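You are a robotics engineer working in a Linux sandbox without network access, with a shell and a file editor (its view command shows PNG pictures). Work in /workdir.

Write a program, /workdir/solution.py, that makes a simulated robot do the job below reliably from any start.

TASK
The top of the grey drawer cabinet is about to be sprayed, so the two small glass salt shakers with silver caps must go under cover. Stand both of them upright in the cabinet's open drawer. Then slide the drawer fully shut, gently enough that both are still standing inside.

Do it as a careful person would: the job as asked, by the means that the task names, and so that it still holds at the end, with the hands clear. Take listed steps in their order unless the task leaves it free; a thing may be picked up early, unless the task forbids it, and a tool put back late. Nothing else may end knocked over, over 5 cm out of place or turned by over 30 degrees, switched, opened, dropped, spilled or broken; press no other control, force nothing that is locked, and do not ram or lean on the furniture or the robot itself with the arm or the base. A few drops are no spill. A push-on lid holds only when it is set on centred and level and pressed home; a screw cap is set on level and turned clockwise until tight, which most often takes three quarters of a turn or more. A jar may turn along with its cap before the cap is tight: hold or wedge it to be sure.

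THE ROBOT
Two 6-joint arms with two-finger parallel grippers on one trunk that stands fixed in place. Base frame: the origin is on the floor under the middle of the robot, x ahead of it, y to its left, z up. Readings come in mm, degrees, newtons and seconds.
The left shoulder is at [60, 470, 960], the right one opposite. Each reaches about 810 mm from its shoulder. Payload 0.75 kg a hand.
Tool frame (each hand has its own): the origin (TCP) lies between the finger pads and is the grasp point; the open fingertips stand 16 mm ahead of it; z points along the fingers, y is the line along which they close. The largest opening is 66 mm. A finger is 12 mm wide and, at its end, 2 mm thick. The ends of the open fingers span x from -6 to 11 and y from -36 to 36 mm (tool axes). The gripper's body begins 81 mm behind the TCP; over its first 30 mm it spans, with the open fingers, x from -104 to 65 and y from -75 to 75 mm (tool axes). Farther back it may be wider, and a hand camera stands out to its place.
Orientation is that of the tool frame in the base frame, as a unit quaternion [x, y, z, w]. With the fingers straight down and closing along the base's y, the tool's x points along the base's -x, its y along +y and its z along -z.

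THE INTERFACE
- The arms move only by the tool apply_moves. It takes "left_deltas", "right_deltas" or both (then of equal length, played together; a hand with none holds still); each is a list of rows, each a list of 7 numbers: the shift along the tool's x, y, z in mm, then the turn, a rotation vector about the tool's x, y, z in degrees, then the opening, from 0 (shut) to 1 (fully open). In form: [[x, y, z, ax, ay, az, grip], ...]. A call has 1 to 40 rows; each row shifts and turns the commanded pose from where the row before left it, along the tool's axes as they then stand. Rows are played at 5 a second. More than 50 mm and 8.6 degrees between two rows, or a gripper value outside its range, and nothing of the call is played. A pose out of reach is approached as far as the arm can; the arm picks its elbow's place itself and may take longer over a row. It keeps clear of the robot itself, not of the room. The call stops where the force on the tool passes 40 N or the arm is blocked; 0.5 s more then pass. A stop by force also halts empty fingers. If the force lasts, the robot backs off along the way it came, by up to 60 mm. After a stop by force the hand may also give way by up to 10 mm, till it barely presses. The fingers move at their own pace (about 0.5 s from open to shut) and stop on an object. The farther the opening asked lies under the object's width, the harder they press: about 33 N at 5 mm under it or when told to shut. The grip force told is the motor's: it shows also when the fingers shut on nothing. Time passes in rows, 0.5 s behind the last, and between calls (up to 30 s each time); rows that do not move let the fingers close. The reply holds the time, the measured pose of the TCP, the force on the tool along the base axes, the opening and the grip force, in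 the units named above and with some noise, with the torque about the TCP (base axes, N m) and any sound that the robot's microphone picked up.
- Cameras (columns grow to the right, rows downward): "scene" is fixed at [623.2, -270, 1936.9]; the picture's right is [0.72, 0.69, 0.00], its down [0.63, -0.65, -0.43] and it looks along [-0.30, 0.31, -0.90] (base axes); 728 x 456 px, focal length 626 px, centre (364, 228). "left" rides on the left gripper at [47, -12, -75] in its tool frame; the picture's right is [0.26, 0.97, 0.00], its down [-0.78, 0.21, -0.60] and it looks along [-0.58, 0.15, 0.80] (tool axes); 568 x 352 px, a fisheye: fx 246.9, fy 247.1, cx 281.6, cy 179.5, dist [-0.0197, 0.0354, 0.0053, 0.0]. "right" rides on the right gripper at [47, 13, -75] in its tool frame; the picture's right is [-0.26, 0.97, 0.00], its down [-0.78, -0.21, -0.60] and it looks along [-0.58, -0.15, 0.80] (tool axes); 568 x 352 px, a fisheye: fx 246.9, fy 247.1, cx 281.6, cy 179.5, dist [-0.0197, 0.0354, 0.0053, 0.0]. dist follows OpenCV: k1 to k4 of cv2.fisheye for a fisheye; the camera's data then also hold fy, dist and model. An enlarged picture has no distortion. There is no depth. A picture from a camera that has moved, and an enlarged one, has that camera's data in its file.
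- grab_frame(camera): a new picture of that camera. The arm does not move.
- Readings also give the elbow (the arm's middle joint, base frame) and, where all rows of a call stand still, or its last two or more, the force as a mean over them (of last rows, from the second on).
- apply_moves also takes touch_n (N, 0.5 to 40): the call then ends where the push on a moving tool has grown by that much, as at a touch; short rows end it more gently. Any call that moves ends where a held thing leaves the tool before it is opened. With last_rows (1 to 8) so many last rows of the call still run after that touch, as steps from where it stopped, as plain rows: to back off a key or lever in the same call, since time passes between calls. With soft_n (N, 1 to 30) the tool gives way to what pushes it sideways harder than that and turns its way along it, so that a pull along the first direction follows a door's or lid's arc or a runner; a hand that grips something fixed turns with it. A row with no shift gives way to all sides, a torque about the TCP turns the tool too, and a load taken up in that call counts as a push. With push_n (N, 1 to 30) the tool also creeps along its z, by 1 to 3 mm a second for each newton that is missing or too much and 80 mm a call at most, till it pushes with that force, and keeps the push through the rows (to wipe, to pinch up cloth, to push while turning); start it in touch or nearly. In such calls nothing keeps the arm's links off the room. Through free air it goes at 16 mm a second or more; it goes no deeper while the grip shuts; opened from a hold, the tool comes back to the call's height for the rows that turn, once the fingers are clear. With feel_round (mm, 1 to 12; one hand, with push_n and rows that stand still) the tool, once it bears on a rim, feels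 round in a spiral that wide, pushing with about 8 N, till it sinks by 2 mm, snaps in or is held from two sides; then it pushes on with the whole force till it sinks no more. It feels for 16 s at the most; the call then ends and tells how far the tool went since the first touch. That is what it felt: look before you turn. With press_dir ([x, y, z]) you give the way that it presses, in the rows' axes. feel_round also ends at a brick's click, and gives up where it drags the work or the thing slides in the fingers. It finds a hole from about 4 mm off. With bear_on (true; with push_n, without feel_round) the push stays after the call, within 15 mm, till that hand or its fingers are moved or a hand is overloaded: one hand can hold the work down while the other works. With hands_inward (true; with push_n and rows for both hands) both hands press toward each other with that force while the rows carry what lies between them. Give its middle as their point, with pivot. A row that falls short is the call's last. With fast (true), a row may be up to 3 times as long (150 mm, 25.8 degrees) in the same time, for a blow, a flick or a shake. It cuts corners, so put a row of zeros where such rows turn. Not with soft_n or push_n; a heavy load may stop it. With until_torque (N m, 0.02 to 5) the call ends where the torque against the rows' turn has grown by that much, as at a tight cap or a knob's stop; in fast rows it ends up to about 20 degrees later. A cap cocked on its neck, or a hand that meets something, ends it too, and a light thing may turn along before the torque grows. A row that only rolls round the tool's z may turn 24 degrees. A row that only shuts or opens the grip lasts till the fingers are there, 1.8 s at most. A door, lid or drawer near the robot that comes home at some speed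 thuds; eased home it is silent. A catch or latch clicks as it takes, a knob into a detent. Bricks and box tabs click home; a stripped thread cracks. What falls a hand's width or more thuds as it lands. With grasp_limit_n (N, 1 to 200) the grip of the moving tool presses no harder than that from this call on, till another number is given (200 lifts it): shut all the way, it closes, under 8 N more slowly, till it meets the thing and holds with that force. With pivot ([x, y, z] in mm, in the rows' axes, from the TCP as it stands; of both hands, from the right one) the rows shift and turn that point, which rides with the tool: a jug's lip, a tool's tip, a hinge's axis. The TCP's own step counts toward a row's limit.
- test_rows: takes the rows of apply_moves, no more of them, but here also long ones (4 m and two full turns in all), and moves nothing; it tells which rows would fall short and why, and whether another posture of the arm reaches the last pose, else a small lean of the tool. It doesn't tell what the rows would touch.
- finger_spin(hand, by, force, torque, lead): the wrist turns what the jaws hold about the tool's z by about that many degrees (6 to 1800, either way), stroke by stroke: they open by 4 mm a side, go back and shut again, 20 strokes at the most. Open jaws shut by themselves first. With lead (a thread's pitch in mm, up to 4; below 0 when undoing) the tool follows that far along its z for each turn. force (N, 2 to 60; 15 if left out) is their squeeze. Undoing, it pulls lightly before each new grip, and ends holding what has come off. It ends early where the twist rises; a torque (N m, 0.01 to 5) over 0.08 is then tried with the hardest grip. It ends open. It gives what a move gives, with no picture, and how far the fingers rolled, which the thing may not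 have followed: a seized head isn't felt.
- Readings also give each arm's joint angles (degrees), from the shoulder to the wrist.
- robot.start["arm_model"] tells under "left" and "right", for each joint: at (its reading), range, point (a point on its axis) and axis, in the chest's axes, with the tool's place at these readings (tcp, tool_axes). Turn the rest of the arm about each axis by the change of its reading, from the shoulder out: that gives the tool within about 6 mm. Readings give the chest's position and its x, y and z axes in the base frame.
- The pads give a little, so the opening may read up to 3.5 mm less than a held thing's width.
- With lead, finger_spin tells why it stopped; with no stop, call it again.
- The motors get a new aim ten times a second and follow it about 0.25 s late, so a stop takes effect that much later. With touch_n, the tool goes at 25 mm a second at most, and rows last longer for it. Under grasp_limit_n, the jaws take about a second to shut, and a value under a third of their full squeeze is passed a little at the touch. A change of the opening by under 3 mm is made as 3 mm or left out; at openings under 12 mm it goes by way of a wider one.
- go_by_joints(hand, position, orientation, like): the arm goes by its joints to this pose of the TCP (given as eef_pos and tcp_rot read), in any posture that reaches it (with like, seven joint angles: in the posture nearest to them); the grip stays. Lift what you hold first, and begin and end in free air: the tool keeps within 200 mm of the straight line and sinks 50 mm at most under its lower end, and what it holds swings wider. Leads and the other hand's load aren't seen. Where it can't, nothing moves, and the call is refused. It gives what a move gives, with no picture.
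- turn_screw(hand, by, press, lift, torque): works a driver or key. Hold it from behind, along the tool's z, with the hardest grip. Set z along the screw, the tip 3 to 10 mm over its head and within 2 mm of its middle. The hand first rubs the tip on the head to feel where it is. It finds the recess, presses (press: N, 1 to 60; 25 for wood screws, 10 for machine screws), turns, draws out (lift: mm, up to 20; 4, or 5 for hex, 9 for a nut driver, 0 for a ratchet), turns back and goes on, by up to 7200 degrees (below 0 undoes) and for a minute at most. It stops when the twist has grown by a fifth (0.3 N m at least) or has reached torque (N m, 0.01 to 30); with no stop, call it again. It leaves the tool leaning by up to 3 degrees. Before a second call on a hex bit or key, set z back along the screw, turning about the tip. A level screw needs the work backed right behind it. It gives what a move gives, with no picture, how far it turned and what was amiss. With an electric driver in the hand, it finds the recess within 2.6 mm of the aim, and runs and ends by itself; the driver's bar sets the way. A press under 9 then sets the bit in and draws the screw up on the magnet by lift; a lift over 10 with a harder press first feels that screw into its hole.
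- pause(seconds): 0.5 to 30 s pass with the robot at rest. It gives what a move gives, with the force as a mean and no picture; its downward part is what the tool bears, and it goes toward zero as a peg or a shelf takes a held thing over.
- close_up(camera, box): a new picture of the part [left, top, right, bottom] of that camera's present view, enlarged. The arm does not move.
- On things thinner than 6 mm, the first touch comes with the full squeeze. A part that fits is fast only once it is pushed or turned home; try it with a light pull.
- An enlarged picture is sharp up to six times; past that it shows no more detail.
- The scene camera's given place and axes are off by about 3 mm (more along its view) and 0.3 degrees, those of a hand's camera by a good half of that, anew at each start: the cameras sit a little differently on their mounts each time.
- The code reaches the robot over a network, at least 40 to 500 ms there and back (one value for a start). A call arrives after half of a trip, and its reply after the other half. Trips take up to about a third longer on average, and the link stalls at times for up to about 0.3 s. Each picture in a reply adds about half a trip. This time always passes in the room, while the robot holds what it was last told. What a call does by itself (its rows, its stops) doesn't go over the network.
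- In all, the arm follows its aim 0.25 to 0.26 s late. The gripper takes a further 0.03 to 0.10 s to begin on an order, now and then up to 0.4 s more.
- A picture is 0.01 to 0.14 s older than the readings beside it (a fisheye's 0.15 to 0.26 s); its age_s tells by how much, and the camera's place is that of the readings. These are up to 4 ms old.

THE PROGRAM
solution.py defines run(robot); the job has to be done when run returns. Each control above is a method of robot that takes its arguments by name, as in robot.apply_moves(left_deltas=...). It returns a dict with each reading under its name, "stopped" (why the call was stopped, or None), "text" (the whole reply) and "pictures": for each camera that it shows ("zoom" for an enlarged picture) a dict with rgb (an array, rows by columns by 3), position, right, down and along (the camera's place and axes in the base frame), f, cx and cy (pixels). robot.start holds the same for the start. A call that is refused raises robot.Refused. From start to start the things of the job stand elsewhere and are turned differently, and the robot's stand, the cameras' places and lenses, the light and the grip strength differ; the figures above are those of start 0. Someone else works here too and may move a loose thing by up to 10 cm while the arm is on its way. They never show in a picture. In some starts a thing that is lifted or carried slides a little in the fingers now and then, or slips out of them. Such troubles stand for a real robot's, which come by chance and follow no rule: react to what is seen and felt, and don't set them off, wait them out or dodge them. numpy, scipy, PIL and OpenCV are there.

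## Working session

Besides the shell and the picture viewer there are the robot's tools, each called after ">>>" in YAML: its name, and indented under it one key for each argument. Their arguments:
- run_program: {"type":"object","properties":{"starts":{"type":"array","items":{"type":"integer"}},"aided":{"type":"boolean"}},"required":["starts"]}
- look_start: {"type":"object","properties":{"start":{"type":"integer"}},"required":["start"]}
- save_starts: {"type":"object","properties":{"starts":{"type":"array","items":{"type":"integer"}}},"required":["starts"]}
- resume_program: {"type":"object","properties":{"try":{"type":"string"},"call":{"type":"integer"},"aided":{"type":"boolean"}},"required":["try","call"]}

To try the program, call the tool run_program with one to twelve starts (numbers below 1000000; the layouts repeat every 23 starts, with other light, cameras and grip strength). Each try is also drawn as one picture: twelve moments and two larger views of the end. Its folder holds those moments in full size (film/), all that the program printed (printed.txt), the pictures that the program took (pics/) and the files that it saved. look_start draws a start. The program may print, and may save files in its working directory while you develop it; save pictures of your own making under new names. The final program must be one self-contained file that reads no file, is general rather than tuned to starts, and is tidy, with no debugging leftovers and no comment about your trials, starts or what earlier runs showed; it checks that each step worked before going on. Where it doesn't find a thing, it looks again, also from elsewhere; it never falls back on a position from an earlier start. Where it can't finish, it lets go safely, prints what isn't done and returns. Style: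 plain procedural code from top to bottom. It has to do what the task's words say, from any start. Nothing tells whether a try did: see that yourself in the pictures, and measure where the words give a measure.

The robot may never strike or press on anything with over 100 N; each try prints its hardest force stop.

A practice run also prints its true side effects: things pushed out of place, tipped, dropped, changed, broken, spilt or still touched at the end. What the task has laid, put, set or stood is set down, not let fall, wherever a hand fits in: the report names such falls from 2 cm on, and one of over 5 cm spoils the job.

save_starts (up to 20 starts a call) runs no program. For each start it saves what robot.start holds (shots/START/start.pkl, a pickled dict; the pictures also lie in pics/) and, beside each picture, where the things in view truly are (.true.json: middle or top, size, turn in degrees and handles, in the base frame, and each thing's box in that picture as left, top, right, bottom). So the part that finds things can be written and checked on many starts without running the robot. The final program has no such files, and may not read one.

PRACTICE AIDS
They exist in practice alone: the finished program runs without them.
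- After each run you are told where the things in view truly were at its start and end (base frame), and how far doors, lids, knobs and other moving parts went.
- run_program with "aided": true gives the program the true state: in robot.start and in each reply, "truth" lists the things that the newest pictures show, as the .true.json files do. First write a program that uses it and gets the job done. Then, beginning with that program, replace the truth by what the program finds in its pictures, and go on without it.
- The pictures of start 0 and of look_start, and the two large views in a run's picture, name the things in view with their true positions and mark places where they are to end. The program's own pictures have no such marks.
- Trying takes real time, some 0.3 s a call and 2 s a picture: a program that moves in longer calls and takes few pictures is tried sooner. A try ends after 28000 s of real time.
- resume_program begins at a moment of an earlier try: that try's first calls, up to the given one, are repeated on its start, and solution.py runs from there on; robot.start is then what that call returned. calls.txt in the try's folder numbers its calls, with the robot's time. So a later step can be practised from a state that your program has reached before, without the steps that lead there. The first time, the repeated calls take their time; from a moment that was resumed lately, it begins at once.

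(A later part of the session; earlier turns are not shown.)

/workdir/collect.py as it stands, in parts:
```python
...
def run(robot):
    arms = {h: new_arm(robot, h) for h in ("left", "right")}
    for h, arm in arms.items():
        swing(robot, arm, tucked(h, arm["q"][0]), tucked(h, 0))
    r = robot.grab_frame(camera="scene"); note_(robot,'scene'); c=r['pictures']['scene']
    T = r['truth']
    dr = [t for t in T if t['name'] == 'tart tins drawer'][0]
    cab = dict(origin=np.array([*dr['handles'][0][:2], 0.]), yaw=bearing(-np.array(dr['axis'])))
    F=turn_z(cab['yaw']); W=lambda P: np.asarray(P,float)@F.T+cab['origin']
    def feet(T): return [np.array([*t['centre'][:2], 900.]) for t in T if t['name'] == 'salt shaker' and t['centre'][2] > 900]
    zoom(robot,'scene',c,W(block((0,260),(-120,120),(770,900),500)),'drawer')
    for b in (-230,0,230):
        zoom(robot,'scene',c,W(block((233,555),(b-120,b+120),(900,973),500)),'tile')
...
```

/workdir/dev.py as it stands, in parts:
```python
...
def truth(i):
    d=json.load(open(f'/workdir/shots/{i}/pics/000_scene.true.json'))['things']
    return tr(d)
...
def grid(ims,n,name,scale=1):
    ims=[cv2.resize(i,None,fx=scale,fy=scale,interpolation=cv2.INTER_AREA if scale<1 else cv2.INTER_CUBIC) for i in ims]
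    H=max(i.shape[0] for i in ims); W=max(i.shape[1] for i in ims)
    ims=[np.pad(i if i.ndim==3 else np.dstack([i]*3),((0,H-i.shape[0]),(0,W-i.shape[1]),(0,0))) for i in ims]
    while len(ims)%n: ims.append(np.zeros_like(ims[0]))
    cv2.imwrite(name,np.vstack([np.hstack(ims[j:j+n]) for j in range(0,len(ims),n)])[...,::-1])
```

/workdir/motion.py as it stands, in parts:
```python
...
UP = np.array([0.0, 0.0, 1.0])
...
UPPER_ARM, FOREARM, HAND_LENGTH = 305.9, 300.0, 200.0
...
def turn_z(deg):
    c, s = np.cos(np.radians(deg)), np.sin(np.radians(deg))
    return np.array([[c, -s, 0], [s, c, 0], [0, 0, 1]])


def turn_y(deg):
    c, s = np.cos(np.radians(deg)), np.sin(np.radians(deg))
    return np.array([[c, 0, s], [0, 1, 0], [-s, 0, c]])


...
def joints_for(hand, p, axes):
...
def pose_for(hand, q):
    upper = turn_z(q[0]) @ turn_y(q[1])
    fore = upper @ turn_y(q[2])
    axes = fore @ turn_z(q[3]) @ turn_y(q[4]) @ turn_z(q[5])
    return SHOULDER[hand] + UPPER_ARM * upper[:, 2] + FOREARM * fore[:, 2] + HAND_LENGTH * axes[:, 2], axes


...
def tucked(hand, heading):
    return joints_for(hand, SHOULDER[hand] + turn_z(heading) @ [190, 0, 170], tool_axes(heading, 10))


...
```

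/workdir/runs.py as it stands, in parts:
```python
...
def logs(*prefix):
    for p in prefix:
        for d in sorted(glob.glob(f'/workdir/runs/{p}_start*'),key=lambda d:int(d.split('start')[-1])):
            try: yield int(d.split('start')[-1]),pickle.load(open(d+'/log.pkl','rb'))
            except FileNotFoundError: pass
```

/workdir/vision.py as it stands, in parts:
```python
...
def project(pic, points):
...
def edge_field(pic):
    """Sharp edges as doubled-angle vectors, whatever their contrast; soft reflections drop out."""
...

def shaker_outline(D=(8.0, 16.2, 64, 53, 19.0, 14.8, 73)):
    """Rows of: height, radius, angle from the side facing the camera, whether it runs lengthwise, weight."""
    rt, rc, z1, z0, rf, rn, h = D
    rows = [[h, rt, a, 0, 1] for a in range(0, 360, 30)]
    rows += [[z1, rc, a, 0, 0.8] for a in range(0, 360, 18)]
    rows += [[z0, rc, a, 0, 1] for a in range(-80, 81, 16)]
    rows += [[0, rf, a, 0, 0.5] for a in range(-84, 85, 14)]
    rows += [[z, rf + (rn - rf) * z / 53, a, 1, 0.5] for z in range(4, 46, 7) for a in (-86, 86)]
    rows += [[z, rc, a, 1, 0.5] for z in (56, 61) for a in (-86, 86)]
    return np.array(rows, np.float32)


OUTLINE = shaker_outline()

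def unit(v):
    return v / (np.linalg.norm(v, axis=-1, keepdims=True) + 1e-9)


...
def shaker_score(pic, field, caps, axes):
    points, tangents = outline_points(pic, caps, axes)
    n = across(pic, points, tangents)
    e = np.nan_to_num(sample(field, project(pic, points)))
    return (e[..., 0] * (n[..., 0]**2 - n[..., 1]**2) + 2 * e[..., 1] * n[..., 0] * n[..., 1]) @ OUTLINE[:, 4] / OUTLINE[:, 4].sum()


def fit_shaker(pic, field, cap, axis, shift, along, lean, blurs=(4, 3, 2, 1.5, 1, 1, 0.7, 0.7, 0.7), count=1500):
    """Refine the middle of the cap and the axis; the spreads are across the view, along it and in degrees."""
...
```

View /workdir/v/a.png

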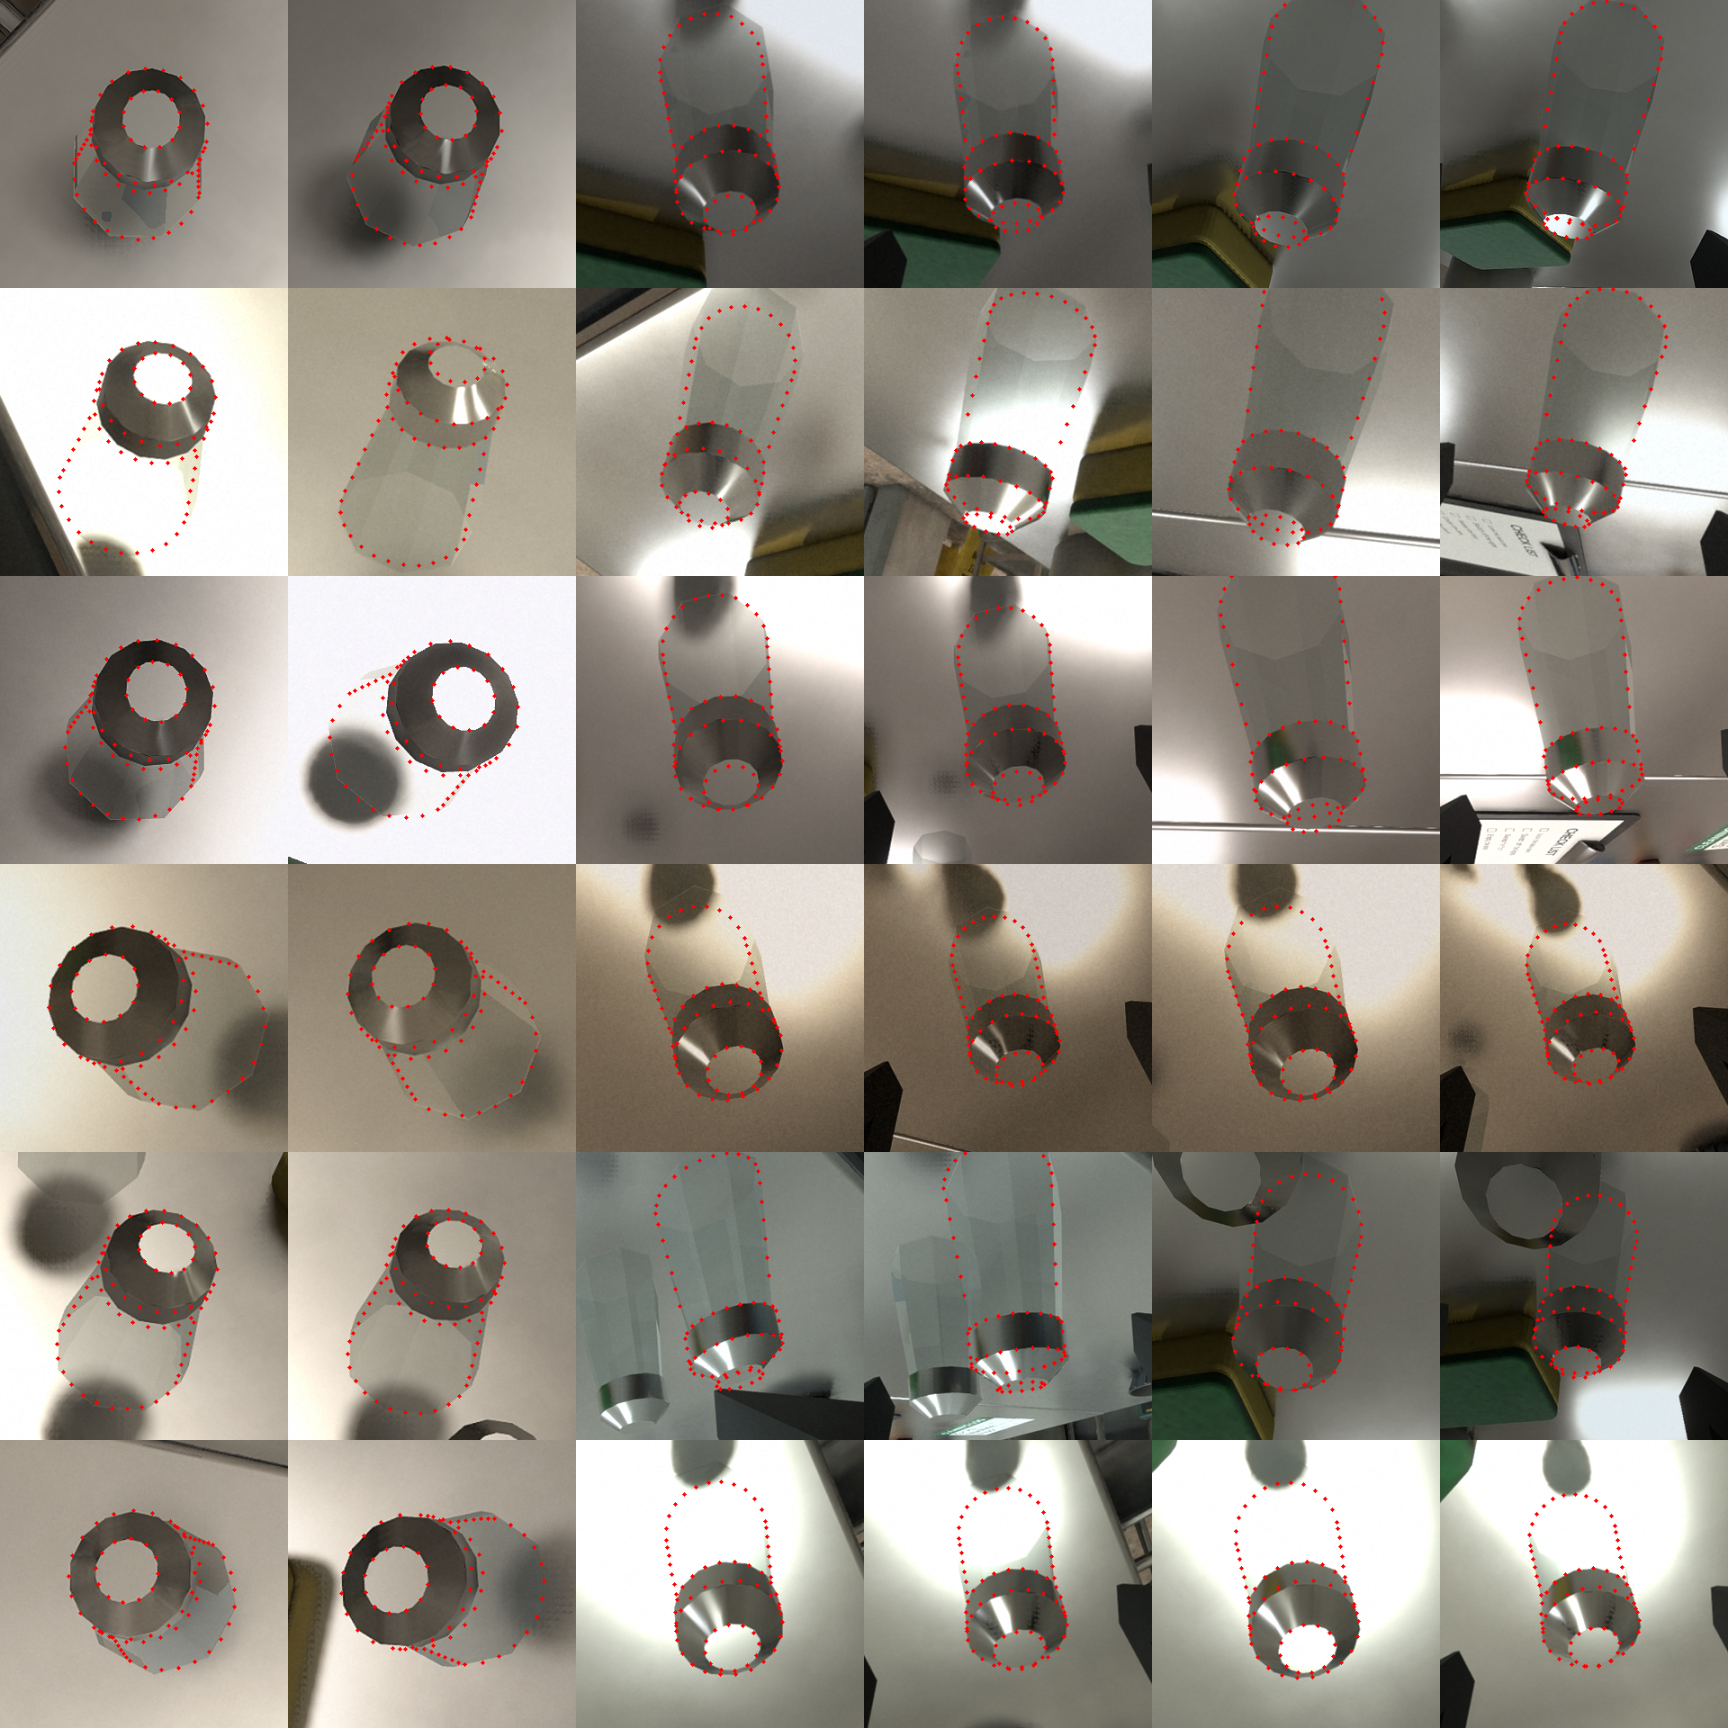

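```bash
cd /workdir; cat > t8.py <<'E'
from dev import *; import vision; from vision import *
from scipy.optimize import minimize
np.set_printoptions(suppress=True,linewidth=170,precision=2)
data=pickle.load(open('v/sh.pkl','rb'))
def outl(D):
    rt, rc, z1, z0, rf, rb, rn, zf = D; h=73
    rows = [[h, rt, a, 0, 1] for a in range(0, 360, 30)]
    rows += [[z1, rc, a, 0, 0.8] for a in range(0, 360, 18)]
    rows += [[z0, rc, a, 0, 1] for a in range(-80, 81, 16)]
    rows += [[zf, rf, a, 0, 0.5] for a in range(-84, 85, 14)]
    rows += [[z, rb + (rn - rb) * (z-10) / 36, a, 1, 0.5] for z in range(10, 47, 6) for a in (-86, 86)]
    rows += [[z, rc, a, 1, 0.5] for z in (56, 61) for a in (-86, 86)]
    return np.array(rows, np.float32)
D=np.array([8,15.7,64,53,19,19.5,16.5,0])
for it in range(4):
    vision.OUTLINE=outl(D)
    new=[]
    for k,c,e,r in data:
        if k=='shaker':
            ray_=unit(r[1]-c['position']); cap=r[1]+ray_*(960-r[1][2])/ray_[2]
            r=fit_shaker(c,e,cap,UP,1,.01,.01,(3,2,1.5,1.5,1.5),600)
        else: r=fit_shaker(c,e,r[1],r[2],1,3,2,(3,2,2,1.5,1.5,1.5,1.5),1500)
        new.append((k,c,e,r))
    data=new
    for sig in (2,):
        B=[cv2.GaussianBlur(d[2],(0,0),sig) for d in data]
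        def f(D):
            vision.OUTLINE=outl(D)
            return -np.mean([shaker_score(c,b,r[1][None],r[2])[0]*(2 if k=='shaker' else 1) for (k,c,e,r),b in zip(data,B)])
        D=minimize(f,D,method='Powell',options=dict(xtol=.02,ftol=1e-4,direc=np.eye(8)*.3)).x
    print(D,f(D),np.mean([d[3][0] for d in data]))
for k,c,e,r in data:
    if k!='shaker': print(k,'%.2f'%r[0],r[1],np.degrees(r[2][:2]))
E
python3 t8.py
```

```text
[ 7.87 15.61 64.19 53.13 19.18 19.76 15.83 -0.07] -0.5471979945287806 0.4275912451219537
[ 7.84 15.61 64.34 53.35 19.17 19.75 15.75 -0.25] -0.5530849087719767 0.43833847229615297
[ 7.84 15.59 64.56 53.52 19.14 19.74 15.71 -0.41] -0.557735727236649 0.44305989359951004
[ 7.85 15.59 64.78 53.7  19.11 19.75 15.7  -0.51] -0.561831234782566 0.4481172364992729
lookzoom100 0.44 [524.22 -76.89 960.12] [ 1.92 -0.98]
lookzoom50 0.38 [526.03 -78.05 960.49] [ 2.63 -0.36]
lookzoom100 0.42 [548.81  46.02 957.79] [-0.34 -3.7 ]
lookzoom50 0.41 [547.63  41.72 957.91] [ 0.63 -4.04]
lookzoom100 0.34 [494.9   -8.43 957.03] [-1.42 -2.8 ]
lookzoom50 0.40 [532.01 -53.75 955.64] [-0.02 -4.41]
lookzoom100 0.36 [693.68 220.49 956.74] [ 0.88 -2.84]
lookzoom50 0.35 [693.41 218.15 957.85] [ 1.35 -3.25]
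lookzoom100 0.51 [ 534.32 -185.03  961.14] [-0.81 -1.08]
lookzoom50 0.42 [ 534.56 -185.72  959.98] [-0.   -1.02]
lookzoom100 0.42 [ 676.33 -181.47  963.16] [ 0.46 -1.75]
lookzoom50 0.38 [ 678.13 -181.94  961.02] [ 1.75 -1.05]
lookzoom100 0.49 [ 540.12 -387.81  962.8 ] [-3.46  4.18]
lookzoom50 0.34 [ 537.87 -383.88  963.2 ] [-3.15  4.01]
lookzoom100 0.48 [ 464.91 -295.64  964.68] [-4.11  3.18]
lookzoom50 0.39 [ 461.93 -293.11  963.22] [-5.48  3.56]
lookzoom100 0.34 [513.82  95.39 962.26] [ 2.27 -0.87]
lookzoom50 0.32 [516.03  97.21 956.16] [4.71 0.76]
lookzoom100 0.46 [561.37  93.64 962.58] [-2.28  2.64]
lookzoom50 0.40 [561.49  95.16 962.1 ] [-3.64  2.28]
lookzoom100 0.50 [ 489.25 -227.98  965.93] [-5.68 -2.7 ]
lookzoom50 0.44 [ 487.57 -230.42  965.19] [-5.56 -2.9 ]
lookzoom100 0.49 [ 474.33 -377.25  966.26] [-6.11 -2.98]
lookzoom50 0.42 [ 471.72 -378.94  965.91] [-6.45 -1.91]
```

```bash
cd /workdir; python3 - <<'E'
s=open('vision.py').read()
i=s.index('def shaker_outline'); j=s.index('OUTLINE = ')
s=s[:i]+'''def shaker_outline():
    """Rows of: height, radius, angle from the side facing the camera, whether it runs lengthwise, weight."""
    rows = [[73, 7.85, a, 0, 1] for a in range(0, 360, 30)]
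    rows += [[64.3, 15.6, a, 0, 0.8] for a in range(0, 360, 18)]
    rows += [[53.3, 15.6, a, 0, 1] for a in range(-80, 81, 16)]
    rows += [[0, 19.2, a, 0, 0.5] for a in range(-84, 85, 14)]
    rows += [[z, 20.85 - z / 9, a, 1, 0.5] for z in range(10, 47, 6) for a in (-86, 86)]
    rows += [[z, 15.6, a, 1, 0.5] for z in (56, 61) for a in (-86, 86)]
    return np.array(rows, np.float32)


'''+s[j:]
s+='''

def sweep_shakers(pic, caps, axis, along, lean, most):
    """The best distinct fits, as (score, cap, axis), starting from a grid of places for the cap."""
    field = edge_field(pic)
    uv = project(pic, caps)
    caps = caps[((uv > 5) & (uv < np.array(pic["rgb"].shape[1::-1]) - 5)).all(1)]
    if not len(caps):
        return []
    blur = max(1.0, 1.1 * pic["f"] / np.median(np.linalg.norm(caps - pic["position"], axis=1)))
    soft = cv2.GaussianBlur(field, (0, 0), blur)
    scores = np.concatenate([shaker_score(pic, soft, caps[i:i + 4000], axis) for i in range(0, len(caps), 4000)])
    fits = []
    for _ in range(most):
        i = np.argmax(scores)
        fits.append(fit_shaker(pic, field, caps[i], axis, 1.5, along, lean, np.geomspace(blur, max(0.7, blur / 3), 8)))
        scores[np.linalg.norm(caps - caps[i], axis=1) < 12] = -1
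    kept = []
    for fit in sorted(fits, key=lambda f: -f[0]):
        if all(np.linalg.norm(fit[1] - other[1]) > 28 for other in kept):
            kept.append(fit)
    return kept
'''
open('vision.py','w').write(s)
E
cat > t7.py <<'E'
from dev import *; from runs import *; import vision; from vision import *
import time
np.set_printoptions(suppress=True,linewidth=170,precision=1)
for i,L in logs('009'):
    o,R,_=truth(i)
    a,b=np.meshgrid(np.arange(240,555,2.),np.arange(-335,335,2.)); G=np.stack([a.ravel(),b.ravel(),0*a.ravel()+960],1)@R.T+o
    for l in L:
        if l[3] in('scene','tile','look100','look50','lookzoom100'):
            c=list(l[2]['pictures'].values())[0]
            S=[np.array([*t['centre'][:2],960.]) for t in l[2]['truth'] if t['name']=='salt shaker']
            t=time.time()
            hand='look' in l[3]
            g=G[np.linalg.norm(G-c['position'],axis=1)<300] if hand else G
            F=sweep_shakers(c,g,UP,*((5,2) if hand else (.1,.1)),5)
            print(i,l[3],len(S),' | '.join('%.2f %s'%(f[0],'T%.0f'%min(np.linalg.norm(f[1]-s) for s in S) if S and min(np.linalg.norm(f[1]-s) for s in S)<25 else '-') for f in F),'%.1fs'%(time.time()-t))
E
python3 t7.py
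```

```text
0 scene 2 0.54 T5 | 0.47 T5 | 0.21 - | 0.21 - 0.9s
0 tile 2 0.72 T5 | 0.69 T4 | 0.25 - | 0.21 - 0.6s
0 tile 2 0.69 T5 | 0.65 T5 | 0.24 - | 0.23 - 0.8s
0 tile 2 0.66 T5 | 0.23 - | 0.15 - 0.7s
0 look100 2 0.30 T7 | 0.23 - | 0.20 - | 0.18 - | 0.16 - 0.6s
0 lookzoom100 2 0.49 T5 | 0.15 - | 0.13 - 0.5s
0 look50 2 0.29 T7 | 0.26 - | 0.26 - | 0.20 - | 0.20 - 0.7s
0 look100 2 0.34 T5 | 0.30 T13 | 0.20 - | 0.20 - 0.7s
0 lookzoom100 2 0.45 T5 | 0.24 T9 | 0.19 - | 0.18 - 0.5s
0 look50 2 0.40 T4 | 0.33 - | 0.29 - | 0.27 - | 0.26 - 0.7s
1 scene 2 0.43 T4 | 0.25 - | 0.23 T5 | 0.18 - 0.9s
1 tile 2 0.60 T4 | 0.20 - | 0.19 - | 0.17 - | 0.15 - 0.6s
1 tile 2 0.48 T5 | 0.20 - | 0.18 - 0.7s
1 tile 2 0.49 T5 | 0.19 - | 0.15 - 0.6s
1 look100 2 0.25 T7 | 0.21 - | 0.19 - | 0.17 - | 0.14 - 0.6s
1 lookzoom100 2 0.40 T2 | 0.20 - | 0.16 - | 0.15 - 0.4s
1 look50 2 0.38 T12 | 0.23 - | 0.22 - | 0.21 - 0.6s
1 look100 2 0.26 - | 0.25 T4 | 0.20 - | 0.19 - 0.6s
1 lookzoom100 2 0.39 T5 | 0.21 - | 0.18 - 0.5s
1 look50 2 0.45 - | 0.34 T7 | 0.34 - | 0.23 - 0.7s
4 scene 2 0.67 T2 | 0.65 T3 | 0.22 - | 0.21 - 0.8s
4 tile 2 0.77 T2 | 0.68 T2 | 0.21 - | 0.20 - 0.6s
4 tile 2 0.76 T2 | 0.70 T2 | 0.25 - | 0.23 - 0.7s
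4 tile 2 0.21 - | 0.16 - | 0.13 - 0.6s
4 look100 2 0.43 T4 | 0.28 T6 | 0.19 - | 0.18 - | 0.17 - 0.7s
4 lookzoom100 2 0.53 T6 | 0.17 - | 0.16 - 0.5s
4 look50 2 0.37 T5 | 0.25 T7 | 0.22 - 0.7s
4 look100 2 0.33 T5 | 0.24 - | 0.23 - | 0.21 - | 0.19 - 0.7s
4 lookzoom100 2 0.48 T5 | 0.21 - | 0.21 - | 0.21 - 0.5s
4 look50 2 0.40 T8 | 0.37 - | 0.29 - | 0.25 - 0.7s
5 scene 2 0.58 T2 | 0.38 T1 | 0.27 - | 0.20 - 0.8s
5 tile 2 0.71 T2 | 0.46 T2 | 0.24 - | 0.21 - 0.8s
5 tile 2 0.73 T2 | 0.56 T2 | 0.21 - | 0.21 - | 0.20 - 0.7s
5 tile 2 0.64 T3 | 0.21 - | 0.14 - 0.5s
5 look100 2 0.50 T6 | 0.20 - | 0.17 - | 0.17 - | 0.16 - 0.7s
5 lookzoom100 2 0.53 T6 | 0.13 - | 0.13 - 0.5s
5 look50 2 0.33 T4 | 0.23 - | 0.20 - 0.8s
5 look100 2 0.52 T10 | 0.25 - | 0.18 T7 | 0.16 - 0.7s
5 lookzoom100 2 0.52 T9 | 0.17 - | 0.13 - | 0.12 T10 0.5s
5 look50 2 0.38 T6 | 0.37 - | 0.28 - | 0.23 T13 0.7s
6 scene 2 0.49 T5 | 0.47 T5 | 0.24 - | 0.22 - 1.0s
6 tile 2 0.69 T5 | 0.66 T5 | 0.22 - | 0.22 - | 0.21 - 0.7s
6 tile 2 0.68 T5 | 0.43 T5 | 0.23 - | 0.22 - | 0.21 - 0.8s
6 tile 2 0.19 - | 0.16 - | 0.12 - | 0.11 - 0.7s
6 look100 2 0.32 - | 0.30 - | 0.29 T9 0.6s
6 lookzoom100 2 0.43 T7 | 0.34 T8 | 0.23 - 0.4s
6 look50 2 0.37 - | 0.33 - | 0.31 T12 0.6s
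6 look100 2 0.51 T8 | 0.40 T7 | 0.27 - | 0.24 - 0.7s
6 lookzoom100 2 0.48 T8 | 0.48 T7 | 0.16 - | 0.15 - 0.5s
6 look50 2 0.51 T6 | 0.43 T6 | 0.25 - | 0.23 - 0.8s
15 scene 2 0.60 T4 | 0.49 T5 | 0.36 - 0.8s
15 tile 2 0.73 T4 | 0.21 - | 0.21 - | 0.19 - | 0.18 - 0.6s
15 tile 2 0.74 T4 | 0.71 T4 | 0.21 - | 0.17 - 0.6s
15 tile 2 0.42 T4 | 0.26 - 0.5s
15 look100 2 0.38 T9 | 0.38 T12 | 0.23 - | 0.22 - | 0.19 - 0.6s
15 lookzoom100 2 0.55 T12 | 0.21 - | 0.15 - 0.4s
15 look50 2 0.39 T9 | 0.35 T11 | 0.26 - | 0.22 - 0.7s
15 look100 2 0.27 T9 | 0.19 - | 0.18 - | 0.17 - 0.7s
15 lookzoom100 2 0.54 T9 | 0.19 - | 0.16 - | 0.15 - 0.5s
15 look50 2 0.40 T6 | 0.23 - | 0.21 - | 0.21 - | 0.20 - 0.7s
```

```bash
cd /workdir; cat > t5.py <<'E'
from dev import *; from runs import *; from vision import *
ims=[]
for i,L in logs('008'):
    G=[(k,l) for k,l in enumerate(L) if l[0]=='grab_frame' and l[1]['camera']!='scene']
    print(i,len(G))
    for n in (3,4,5,6,9,13,27,28,35) if i==2 else (3,5,6,13,19,20,27,29,37):
        if n<len(G):
            k,l=G[n]; im=l[2]['pictures'][l[1]['camera']]['rgb'].copy(); cv2.putText(im,f'{i}/{n}',(5,25),0,.8,(255,255,0),2); ims.append(im)
grid(ims,4,'v/a.png',.8)
E
python3 t5.py; grep -E "^down|^push" runs/008_start2/printed.txt | cut -c1-150
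```

```text
2 39
5 39
down 9 [ 0.3 -0.2  9.1] [ 2.6 -2.9  4.7] 31.3 [([416.0, 238.0, 811.0], 1)]
down 3 [ 0.  -0.1  2.9] [ 1.6 -0.9  4. ] 31.3 [([416.0, 238.0, 805.0], 1)]
down -3 [ 0.3 -0.4 -2.2] [ 0.5 -1.6  4.9] 31.3 [([417.0, 237.0, 800.0], 1)]
down -9 [ 1.9 -0.2 -2.7] [-4.   3.2 13.7] 31.3 [([418.0, 237.0, 800.0], 0)]
down 9 [1.3 0.8 8.6] [ 2.5 -3.8  4.3] 31.9 [([418.0, 237.0, 800.0], 0), ([429.0, 177.0, 812.0], 1)]
down 3 [1.3 1.  3.1] [ 2.5 -3.5  4.2] 31.9 [([418.0, 237.0, 800.0], 0), ([430.0, 177.0, 806.0], 1)]
down -3 [ 1.   0.5 -2.8] [ 1.6 -2.8  5.7] 31.9 [([418.0, 237.0, 800.0], 0), ([430.0, 177.0, 800.0], 1)]
down -9 [ 2.8 -1.1 -3.3] [ 1.1 -2.  10.7] 31.9 [([418.0, 237.0, 800.0], 0), ([431.0, 175.0, 800.0], 0)]
push 40 [ 3.770e+01 -6.000e-01  8.496e+02] [-8.1 11.7  3.7] [187.1] []
push 120 [117.   -1.7 849.3] [-10.7  10.4   4.2] [108.6] []
push 200 [197.8  -2.6 848.4] [-12.8  10.3   2.6] [28.0] []
push 220 [217.3  -2.6 848.6] [-13.6   9.3   1.2] [9.2] []
push 230 [226.7  -3.  848.7] [-14.3   7.1   4.4] [-0.0] []
push 236 [227.4  -3.9 848.2] [-32.7  18.4   7.7] [-0.0] []
push 242 [226.7  -6.1 847. ] [-3.4  2.8  0.3] [-0.0] []
push 248 [226.9  -6.5 846.6] [-4.4  5.3 -0.9] [-0.0] []
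```

View /workdir/v/a.png

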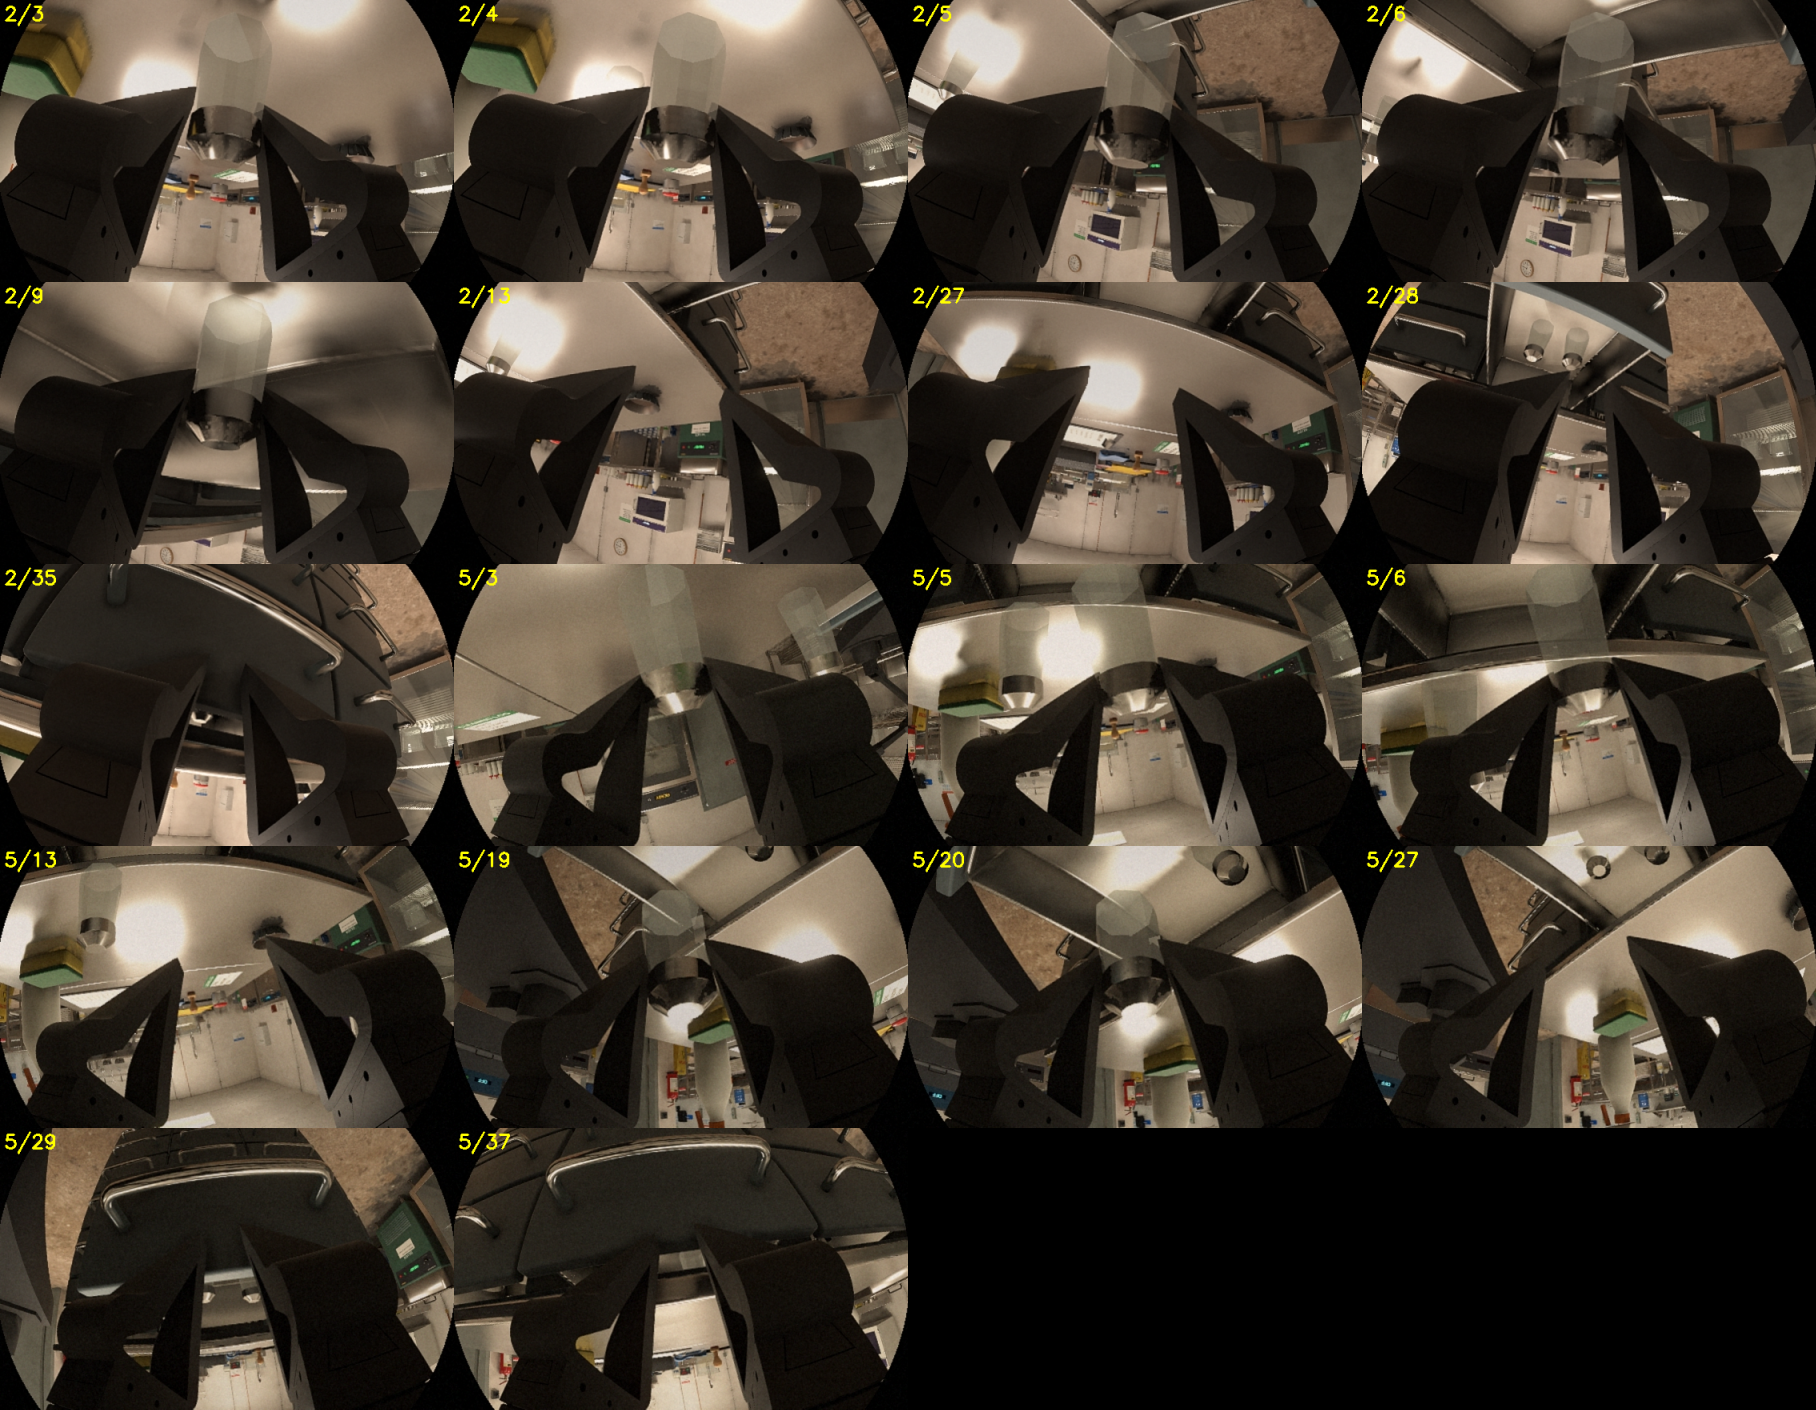

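```bash
cd /workdir; cat > t9.py <<'E'
from dev import *; from motion import *
from scipy.optimize import least_squares
np.set_printoptions(suppress=True,linewidth=170,precision=1)
res,_=pickle.load(open('v/fits.pkl','rb'))
def err(r,x):
    i,k,h,p,ax,pt,at,s,_=r
    q=joints_for(h,p,ax); pm,am=pose_for(h,q+x[:6]); pm=pm+x[6:9]
    return np.r_[pt-pm,Rotation.from_matrix(am.T@at).as_rotvec(degrees=True)]
for i in sorted({r[0] for r in res}):
    V=[r for r in res if r[0]==i and (i,r[1])!=(15,5)]
    f=lambda x:np.r_[np.concatenate([err(r,x)*[1,1,1,2.5,2.5,2.5] for r in V]),x[:6]/2,x[6:9]/3]
    x=least_squares(f,np.zeros(9),loss='soft_l1',f_scale=2).x
    print(i,V[0][2],x)
    for r in V: print('    ',r[1],'%.2f'%r[7],err(r,x),joints_for(r[2],r[3],r[4]).round())
E
python3 t9.py
```

```text
0 left [ 1.5  1.4 -1.4 -3.9 -1.   1.3 -9.6  3.6  0.6]
     0 0.27 [-0.6 -0.5 -2.2 -0.3  0.1  0.1] [-56.  28.  56.   1.  96. -56.]
     1 0.23 [ 0.4  3.4 -1.8  0.3 -0.1  0.7] [-70.  20.  76.  14.  81. -72.]
     2 0.27 [1.3 2.8 1.2 0.3 0.6 0.5] [-70.  42.  41.  15.  98. -96.]
     3 0.31 [ 1.8 -1.8  0.9 -0.1  1.  -0.6] [-56.   6.  92.   7.  68. -30.]
     4 0.25 [-4.3 -4.6  7.2 -0.4  0.8 -0.4] [-83.  16.  90.  32.  72. -92.]
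     5 0.27 [-0.4  1.9  0.2  0.1  0.4 -0.5] [-54.  -8. 117.  10.  41. -19.]
     6 0.30 [-1.6  5.7  0.2 -0.7 -0.5  0. ] [-29.  12.  91. -17.  65.  57.]
     7 0.19 [ 0.7 -2.6  2.7 -0.   0.2 -0.4] [-57.  40.  54.  29.  85. -90.]
     8 0.16 [ 1.2 -1.  -1.9 -0.  -0.2  0.7] [-51.  25.  79.  14.  49. -28.]
     9 0.27 [-1.3 -0.1 -2.2 -0.1 -0.2  0. ] [-56.  29.  54.  -0.  97. -56.]
1 left [ 0.4 -0.7 -0.2 -1.7  0.2 -1.4  1.7  0.7 -4.6]
     0 0.30 [-2.2 -0.2 -3.4 -0.1 -1.2 -0.3] [-52.  20.  67.   0.  92. -52.]
     1 0.25 [-0.2 -0.2  1.4  0.   0.4  0. ] [-67.  11.  87.  14.  77. -70.]
     2 0.31 [-0.4  2.5  1.4  0.1  0.8  0.3] [-67.  30.  60.  15.  91. -95.]
     3 0.30 [-0.4 -1.2 -1.5 -0.6 -0.7 -0.1] [-51.  -1.  99.   7.  68. -23.]
     4 0.28 [ 1.8 -1.6 -2.9 -0.5 -0.5  0.5] [-81.   7. 101.  32.  71. -92.]
     5 0.33 [-1.6  1.   3.8  0.   0.9 -0.2] [ -74.   45.   48.   28.   99. -112.]
     6 0.27 [ 0.8  4.2 -0.1  0.3 -0.8  0.5] [-46. -16. 124.   4.  42.  -8.]
     7 0.29 [ 0.1  7.2  1.2 -0.1 -0.6 -0.2] [-21.   9.  95. -20.  66.  66.]
     8 0.19 [-1.1 -3.5  2.  -0.6  0.5 -0.3] [-54.  31.  68.  30.  79. -90.]
     9 0.15 [ 2.2 -0.3 -1.5  0.1  0.6  0. ] [-46.  18.  88.  11.  46. -22.]
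     10 0.29 [ 1.6 -1.9 -1.1 -0.6  0.4 -0.2] [-52.  20.  67.   0.  92. -52.]
4 right [ 0.7  0.4 -0.8 -0.9  1.1 -1.6  4.  -3.9 -1.1]
     0 0.28 [-3.2 -0.  -2.9  0.  -1.2 -0.3] [56. 29. 54. -1. 97. 56.]
     1 0.26 [-0.4 -2.2 -3.1 -0.4 -0.9 -0.4] [ 70.  20.  76. -14.  79.  72.]
     2 0.28 [ 1.7  1.   2.1 -0.4  1.   0.5] [57.  6. 92. -8. 69. 29.]
     3 0.30 [2.4 6.4 5.7 0.9 0.8 0.6] [ 68.  42.  41. -15.  99.  96.]
     4 0.28 [ 2.2 -0.7 -3.4  0.1 -0.5  0.1] [ 82.  17.  89. -31.  74.  91.]
     5 0.29 [-0.4 -0.4  2.5 -0.3  0.5  0.3] [ 53.  -8. 118. -10.  40.  20.]
     6 0.27 [ 0.9 -4.5  0.4 -0.3 -0.6 -0.4] [ 29.  12.  92.  17.  64. -57.]
     7 0.15 [ 1.4 -0.3 -0.6 -0.1  0.2 -0.5] [ 50.  24.  79. -13.  50.  27.]
     8 0.17 [-3.3  3.6  4.9  0.4  0.2  0.3] [ 58.  40.  54. -30.  86.  90.]
     9 0.30 [-3.  -0.2 -2.6 -0.1 -1.  -0.3] [56. 30. 55. -1. 96. 57.]
5 right [-0.5  0.3 -0.1  3.   1.4  1.6  3.9 -6.5  1.8]
     0 0.33 [-2.   3.6 -2.3  0.  -1.5 -0.3] [54. 29. 56. -1. 96. 98.]
     1 0.29 [-0.1 -1.7 -2.2 -0.1 -0.6 -0.6] [ 67.  35.  53. -15.  97. 111.]
     2 0.25 [-0.2  0.2  1.5 -0.7  0.4  0.7] [ 66.  15.  83. -16.  82.  83.]
     3 0.30 [ 3.7 -2.8 -1.5  0.3  0.1 -0.2] [ 76.  44.  48. -26. 104. 118.]
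     4 0.25 [ 2.6 -0.7  3.1 -0.   1.3  0.9] [ 78.   6. 104. -32.  70.  95.]
     5 0.28 [-4.2 -2.5  3.  -0.3 -0.4  0.2] [ 44.  -9. 113.  -4.  56.  11.]
     6 0.16 [ 2.4 -0.7 -0.6  0.3  0.1 -0.2] [ 52.  19.  85. -30.  66.  77.]
     7 0.17 [ 0.6  3.5  7.1 -0.2  1.   0.2] [ 51.  39.  55. -24. 103. 124.]
     8 0.32 [-2.6  2.4 -2.2 -0.2 -1.4 -0.3] [54. 29. 55. -0. 96. 98.]
6 left [-0.6  0.1 -0.2  1.8  1.5  0.5  3.8  0.2 -0.3]
     0 0.33 [-3.1  0.8 -4.7  0.2 -1.3  0. ] [-47.  13.  77.   0.  89. -47.]
     1 0.31 [-0.1  0.8 -4.6 -0.1 -0.4  0.3] [-63.   2.  97.  14.  75. -65.]
     2 0.34 [ 1.  -6.7  2.6 -0.5  0.4 -0.3] [-63.  21.  73.  15.  86. -95.]
     3 0.30 [ 2.2 -1.3  1.8  0.2  1.4 -0.3] [-45.  -9. 106.   5.  68. -16.]
     4 0.31 [ 1.8  2.4 -5.7  0.1 -0.3 -0. ] [-80.  -2. 109.  32.  70. -91.]
     5 0.38 [ 0.6 -8.   2.9 -0.4  0.4 -0.4] [ -72.   34.   66.   28.   92. -113.]
     6 0.31 [ 0.5  1.7  3.   0.6  1.3 -0.7] [-35. -23. 128.  -4.  45.   7.]
     7 0.28 [-0.6  8.4  1.1 -0.4 -0.3  0.2] [-12.   6.  98. -21.  69.  75.]
     8 0.16 [-3.6 -3.8  3.8  0.3  0.6  0.2] [-50.  24.  79.  31.  74. -88.]
     9 0.16 [ 1.7  0.2 -2.8  0.1  0.7  0.7] [-40.  11.  96.   7.  44. -15.]
     10 0.33 [-3.   0.3 -4.6  0.1 -1.1  0.1] [-47.  13.  76.  -0.  91. -47.]
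15 right [-0.2 -1.3  1.9 -2.   2.2  1.5  6.3  7.6 -3.4]
     0 0.28 [-1.4  2.3 -0.3  0.  -0.4 -0.5] [54. 29. 56. -1. 95. 99.]
     1 0.26 [ 0.8 -1.5 -0.9  0.1  0.3 -0.6] [ 66.  35.  53. -14.  98. 110.]
     2 0.19 [-1.8  0.1 -3.6 -0.4 -1.1  0.8] [ 67.  15.  83. -16.  82.  84.]
     3 0.26 [ 3.7 -3.1 -2.5  0.8  0.6 -0.6] [ 76.  44.  48. -26. 104. 118.]
     4 0.27 [3.7 0.1 1.9 0.2 0.5 0. ] [ 78.   6. 103. -32.  69.  94.]
     6 0.14 [-1.5 -1.9  9.8  0.3 -0.7  0.5] [ 53.  19.  85. -30.  66.  78.]
     7 0.14 [ 1.3  4.5  6.8 -0.7  0.9  0.6] [ 51.  39.  55. -24. 103. 124.]
     8 0.27 [-1.5  1.5 -1.3  0.  -0.6 -0. ] [53. 30. 55. -0. 96. 98.]
```

```bash
cd /workdir; cat > t9.py <<'E'
from dev import *; from motion import *
from scipy.optimize import least_squares
np.set_printoptions(suppress=True,linewidth=170,precision=2)
res,_=pickle.load(open('v/fits.pkl','rb'))
res=[r for r in res if (r[0],r[1])!=(15,5)]
starts=sorted({r[0] for r in res})
def torques(h,q,com):
    upper = turn_z(q[0]) @ turn_y(q[1]); fore = upper @ turn_y(q[2]); w=fore@turn_z(q[3]); axes = w @ turn_y(q[4]) @ turn_z(q[5])
    el=UPPER_ARM*upper[:,2]; wr=el+FOREARM*fore[:,2]; c=wr+axes@com
    g=-UP
    t=lambda ax,r: np.dot(ax,np.cross(r,g))
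    return np.array([0,t(upper[:,1],c+el+(el+wr)/2)/1000,t(upper[:,1],c-el+(wr-el)/2)/500,t(fore[:,2],c-wr)/50,t(w[:,1],c-wr)/50,t(axes[:,2],c-wr)/10])
Q=[joints_for(r[2],r[3],r[4]) for r in res]
sense=[np.sign(Q[k]-Q[k-1]) if res[k][1] else np.sign(Q[k]-tucked(res[k][2],Q[k][0])) for k in range(len(res))]
def errs(x,mode):
    out=[]
    for k,r in enumerate(res):
        i,_,h,p,ax,pt,at,s,_=r; j=starts.index(i); y=x[20+9*j:29+9*j]
        T=torques(h,Q[k],np.array([-10+x[18]*5,0,90]))
        d=y[:6]+('s' in mode)*x[:6]*sense[k]+('c' in mode)*x[6:12]*T+('p' in mode)*x[12:18]*np.tanh(T*4*np.exp(x[19]))
        pm,am=pose_for(h,Q[k]+d)
        out.append(np.r_[pt-pm-y[6:],Rotation.from_matrix(am.T@at).as_rotvec(degrees=True)])
    return np.array(out)
for mode in ('','s','c','p','cp','scp'):
    f=lambda x:np.r_[(errs(x,mode)*[1,1,1,2.5,2.5,2.5]).ravel(),x[:20]/2,(x[20:].reshape(-1,9)/([2]*6+[1]*3)).ravel()]
    x=least_squares(f,np.zeros(20+9*6),loss='soft_l1',f_scale=2,max_nfev=15).x
    e=errs(x,mode)
    print(mode,e.std(0),np.abs(e).max(0),'\n   ',x[:6],x[6:12],x[12:18],x[18:20])
print(x[20:].reshape(-1,9))
E
python3 t9.py
```

```text
 [2.21 3.17 3.36 0.37 0.74 0.43] [5.88 7.69 9.09 0.9  1.48 0.95] 
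    [0. 0. 0. 0. 0. 0.] [0. 0. 0. 0. 0. 0.] [0. 0. 0. 0. 0. 0.] [0. 0.]
s [2.24 3.1  3.27 0.41 0.73 0.41] [6.15 7.41 8.42 0.92 1.49 0.87] 
    [ 0.01 -0.06  0.04 -0.05 -0.03 -0.13] [-0.  0. -0.  0.  0.  0.] [ 0. -0. -0.  0. -0. -0.] [ 0. -0.]
c [2.25 2.98 3.38 0.38 0.73 0.42] [6.01 7.   9.44 0.88 1.46 0.88] 
    [0. 0. 0. 0. 0. 0.] [ 0.    0.2   1.22  0.22 -0.   -0.58] [ 0. -0.  0. -0. -0.  0.] [-4.14 -0.  ]
p [2.2  2.88 3.36 0.39 0.78 0.43] [5.88 6.99 9.12 1.06 1.58 0.95] 
    [0. 0. 0. 0. 0. 0.] [0. 0. 0. 0. 0. 0.] [ 0.    0.77  0.08  0.38  0.13 -0.55] [-2.65 -0.27]
cp [2.21 2.91 3.26 0.39 0.78 0.43] [5.84 7.2  9.91 1.03 1.75 0.93] 
    [0. 0. 0. 0. 0. 0.] [ 0.   -0.72  1.62 -0.16 -0.06 -0.29] [-0.    1.76 -1.06  0.51  0.06 -0.49] [-3.37 -0.66]
scp [2.25 2.79 3.2  0.43 0.8  0.4 ] [6.01 6.76 8.68 1.15 1.76 1.05] 
    [ 0.01 -0.07  0.07  0.02  0.01 -0.17] [ 0.   -0.35  1.22 -0.23 -0.26 -0.12] [-0.    1.51 -1.02  0.75  0.27 -0.32] [-3.58 -0.81]
[[ 1.2  -0.17 -0.99 -3.54 -0.9   0.91 -5.35  2.37  0.05]
 [ 0.54 -1.61  0.06 -1.3  -0.22 -1.47  1.    0.17 -1.53]
 [ 0.25 -0.73 -0.79 -1.19  0.99 -2.01  1.51 -1.16 -0.5 ]
 [-1.06 -1.16  0.02  2.53  1.5   1.1   1.   -1.96  0.17]
 [-0.36 -0.69 -0.61  2.22  1.51  0.56  2.12 -0.44 -0.33]
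 [-0.34 -1.12  0.62 -2.47  1.98  1.39  1.97  2.27 -0.18]]
```

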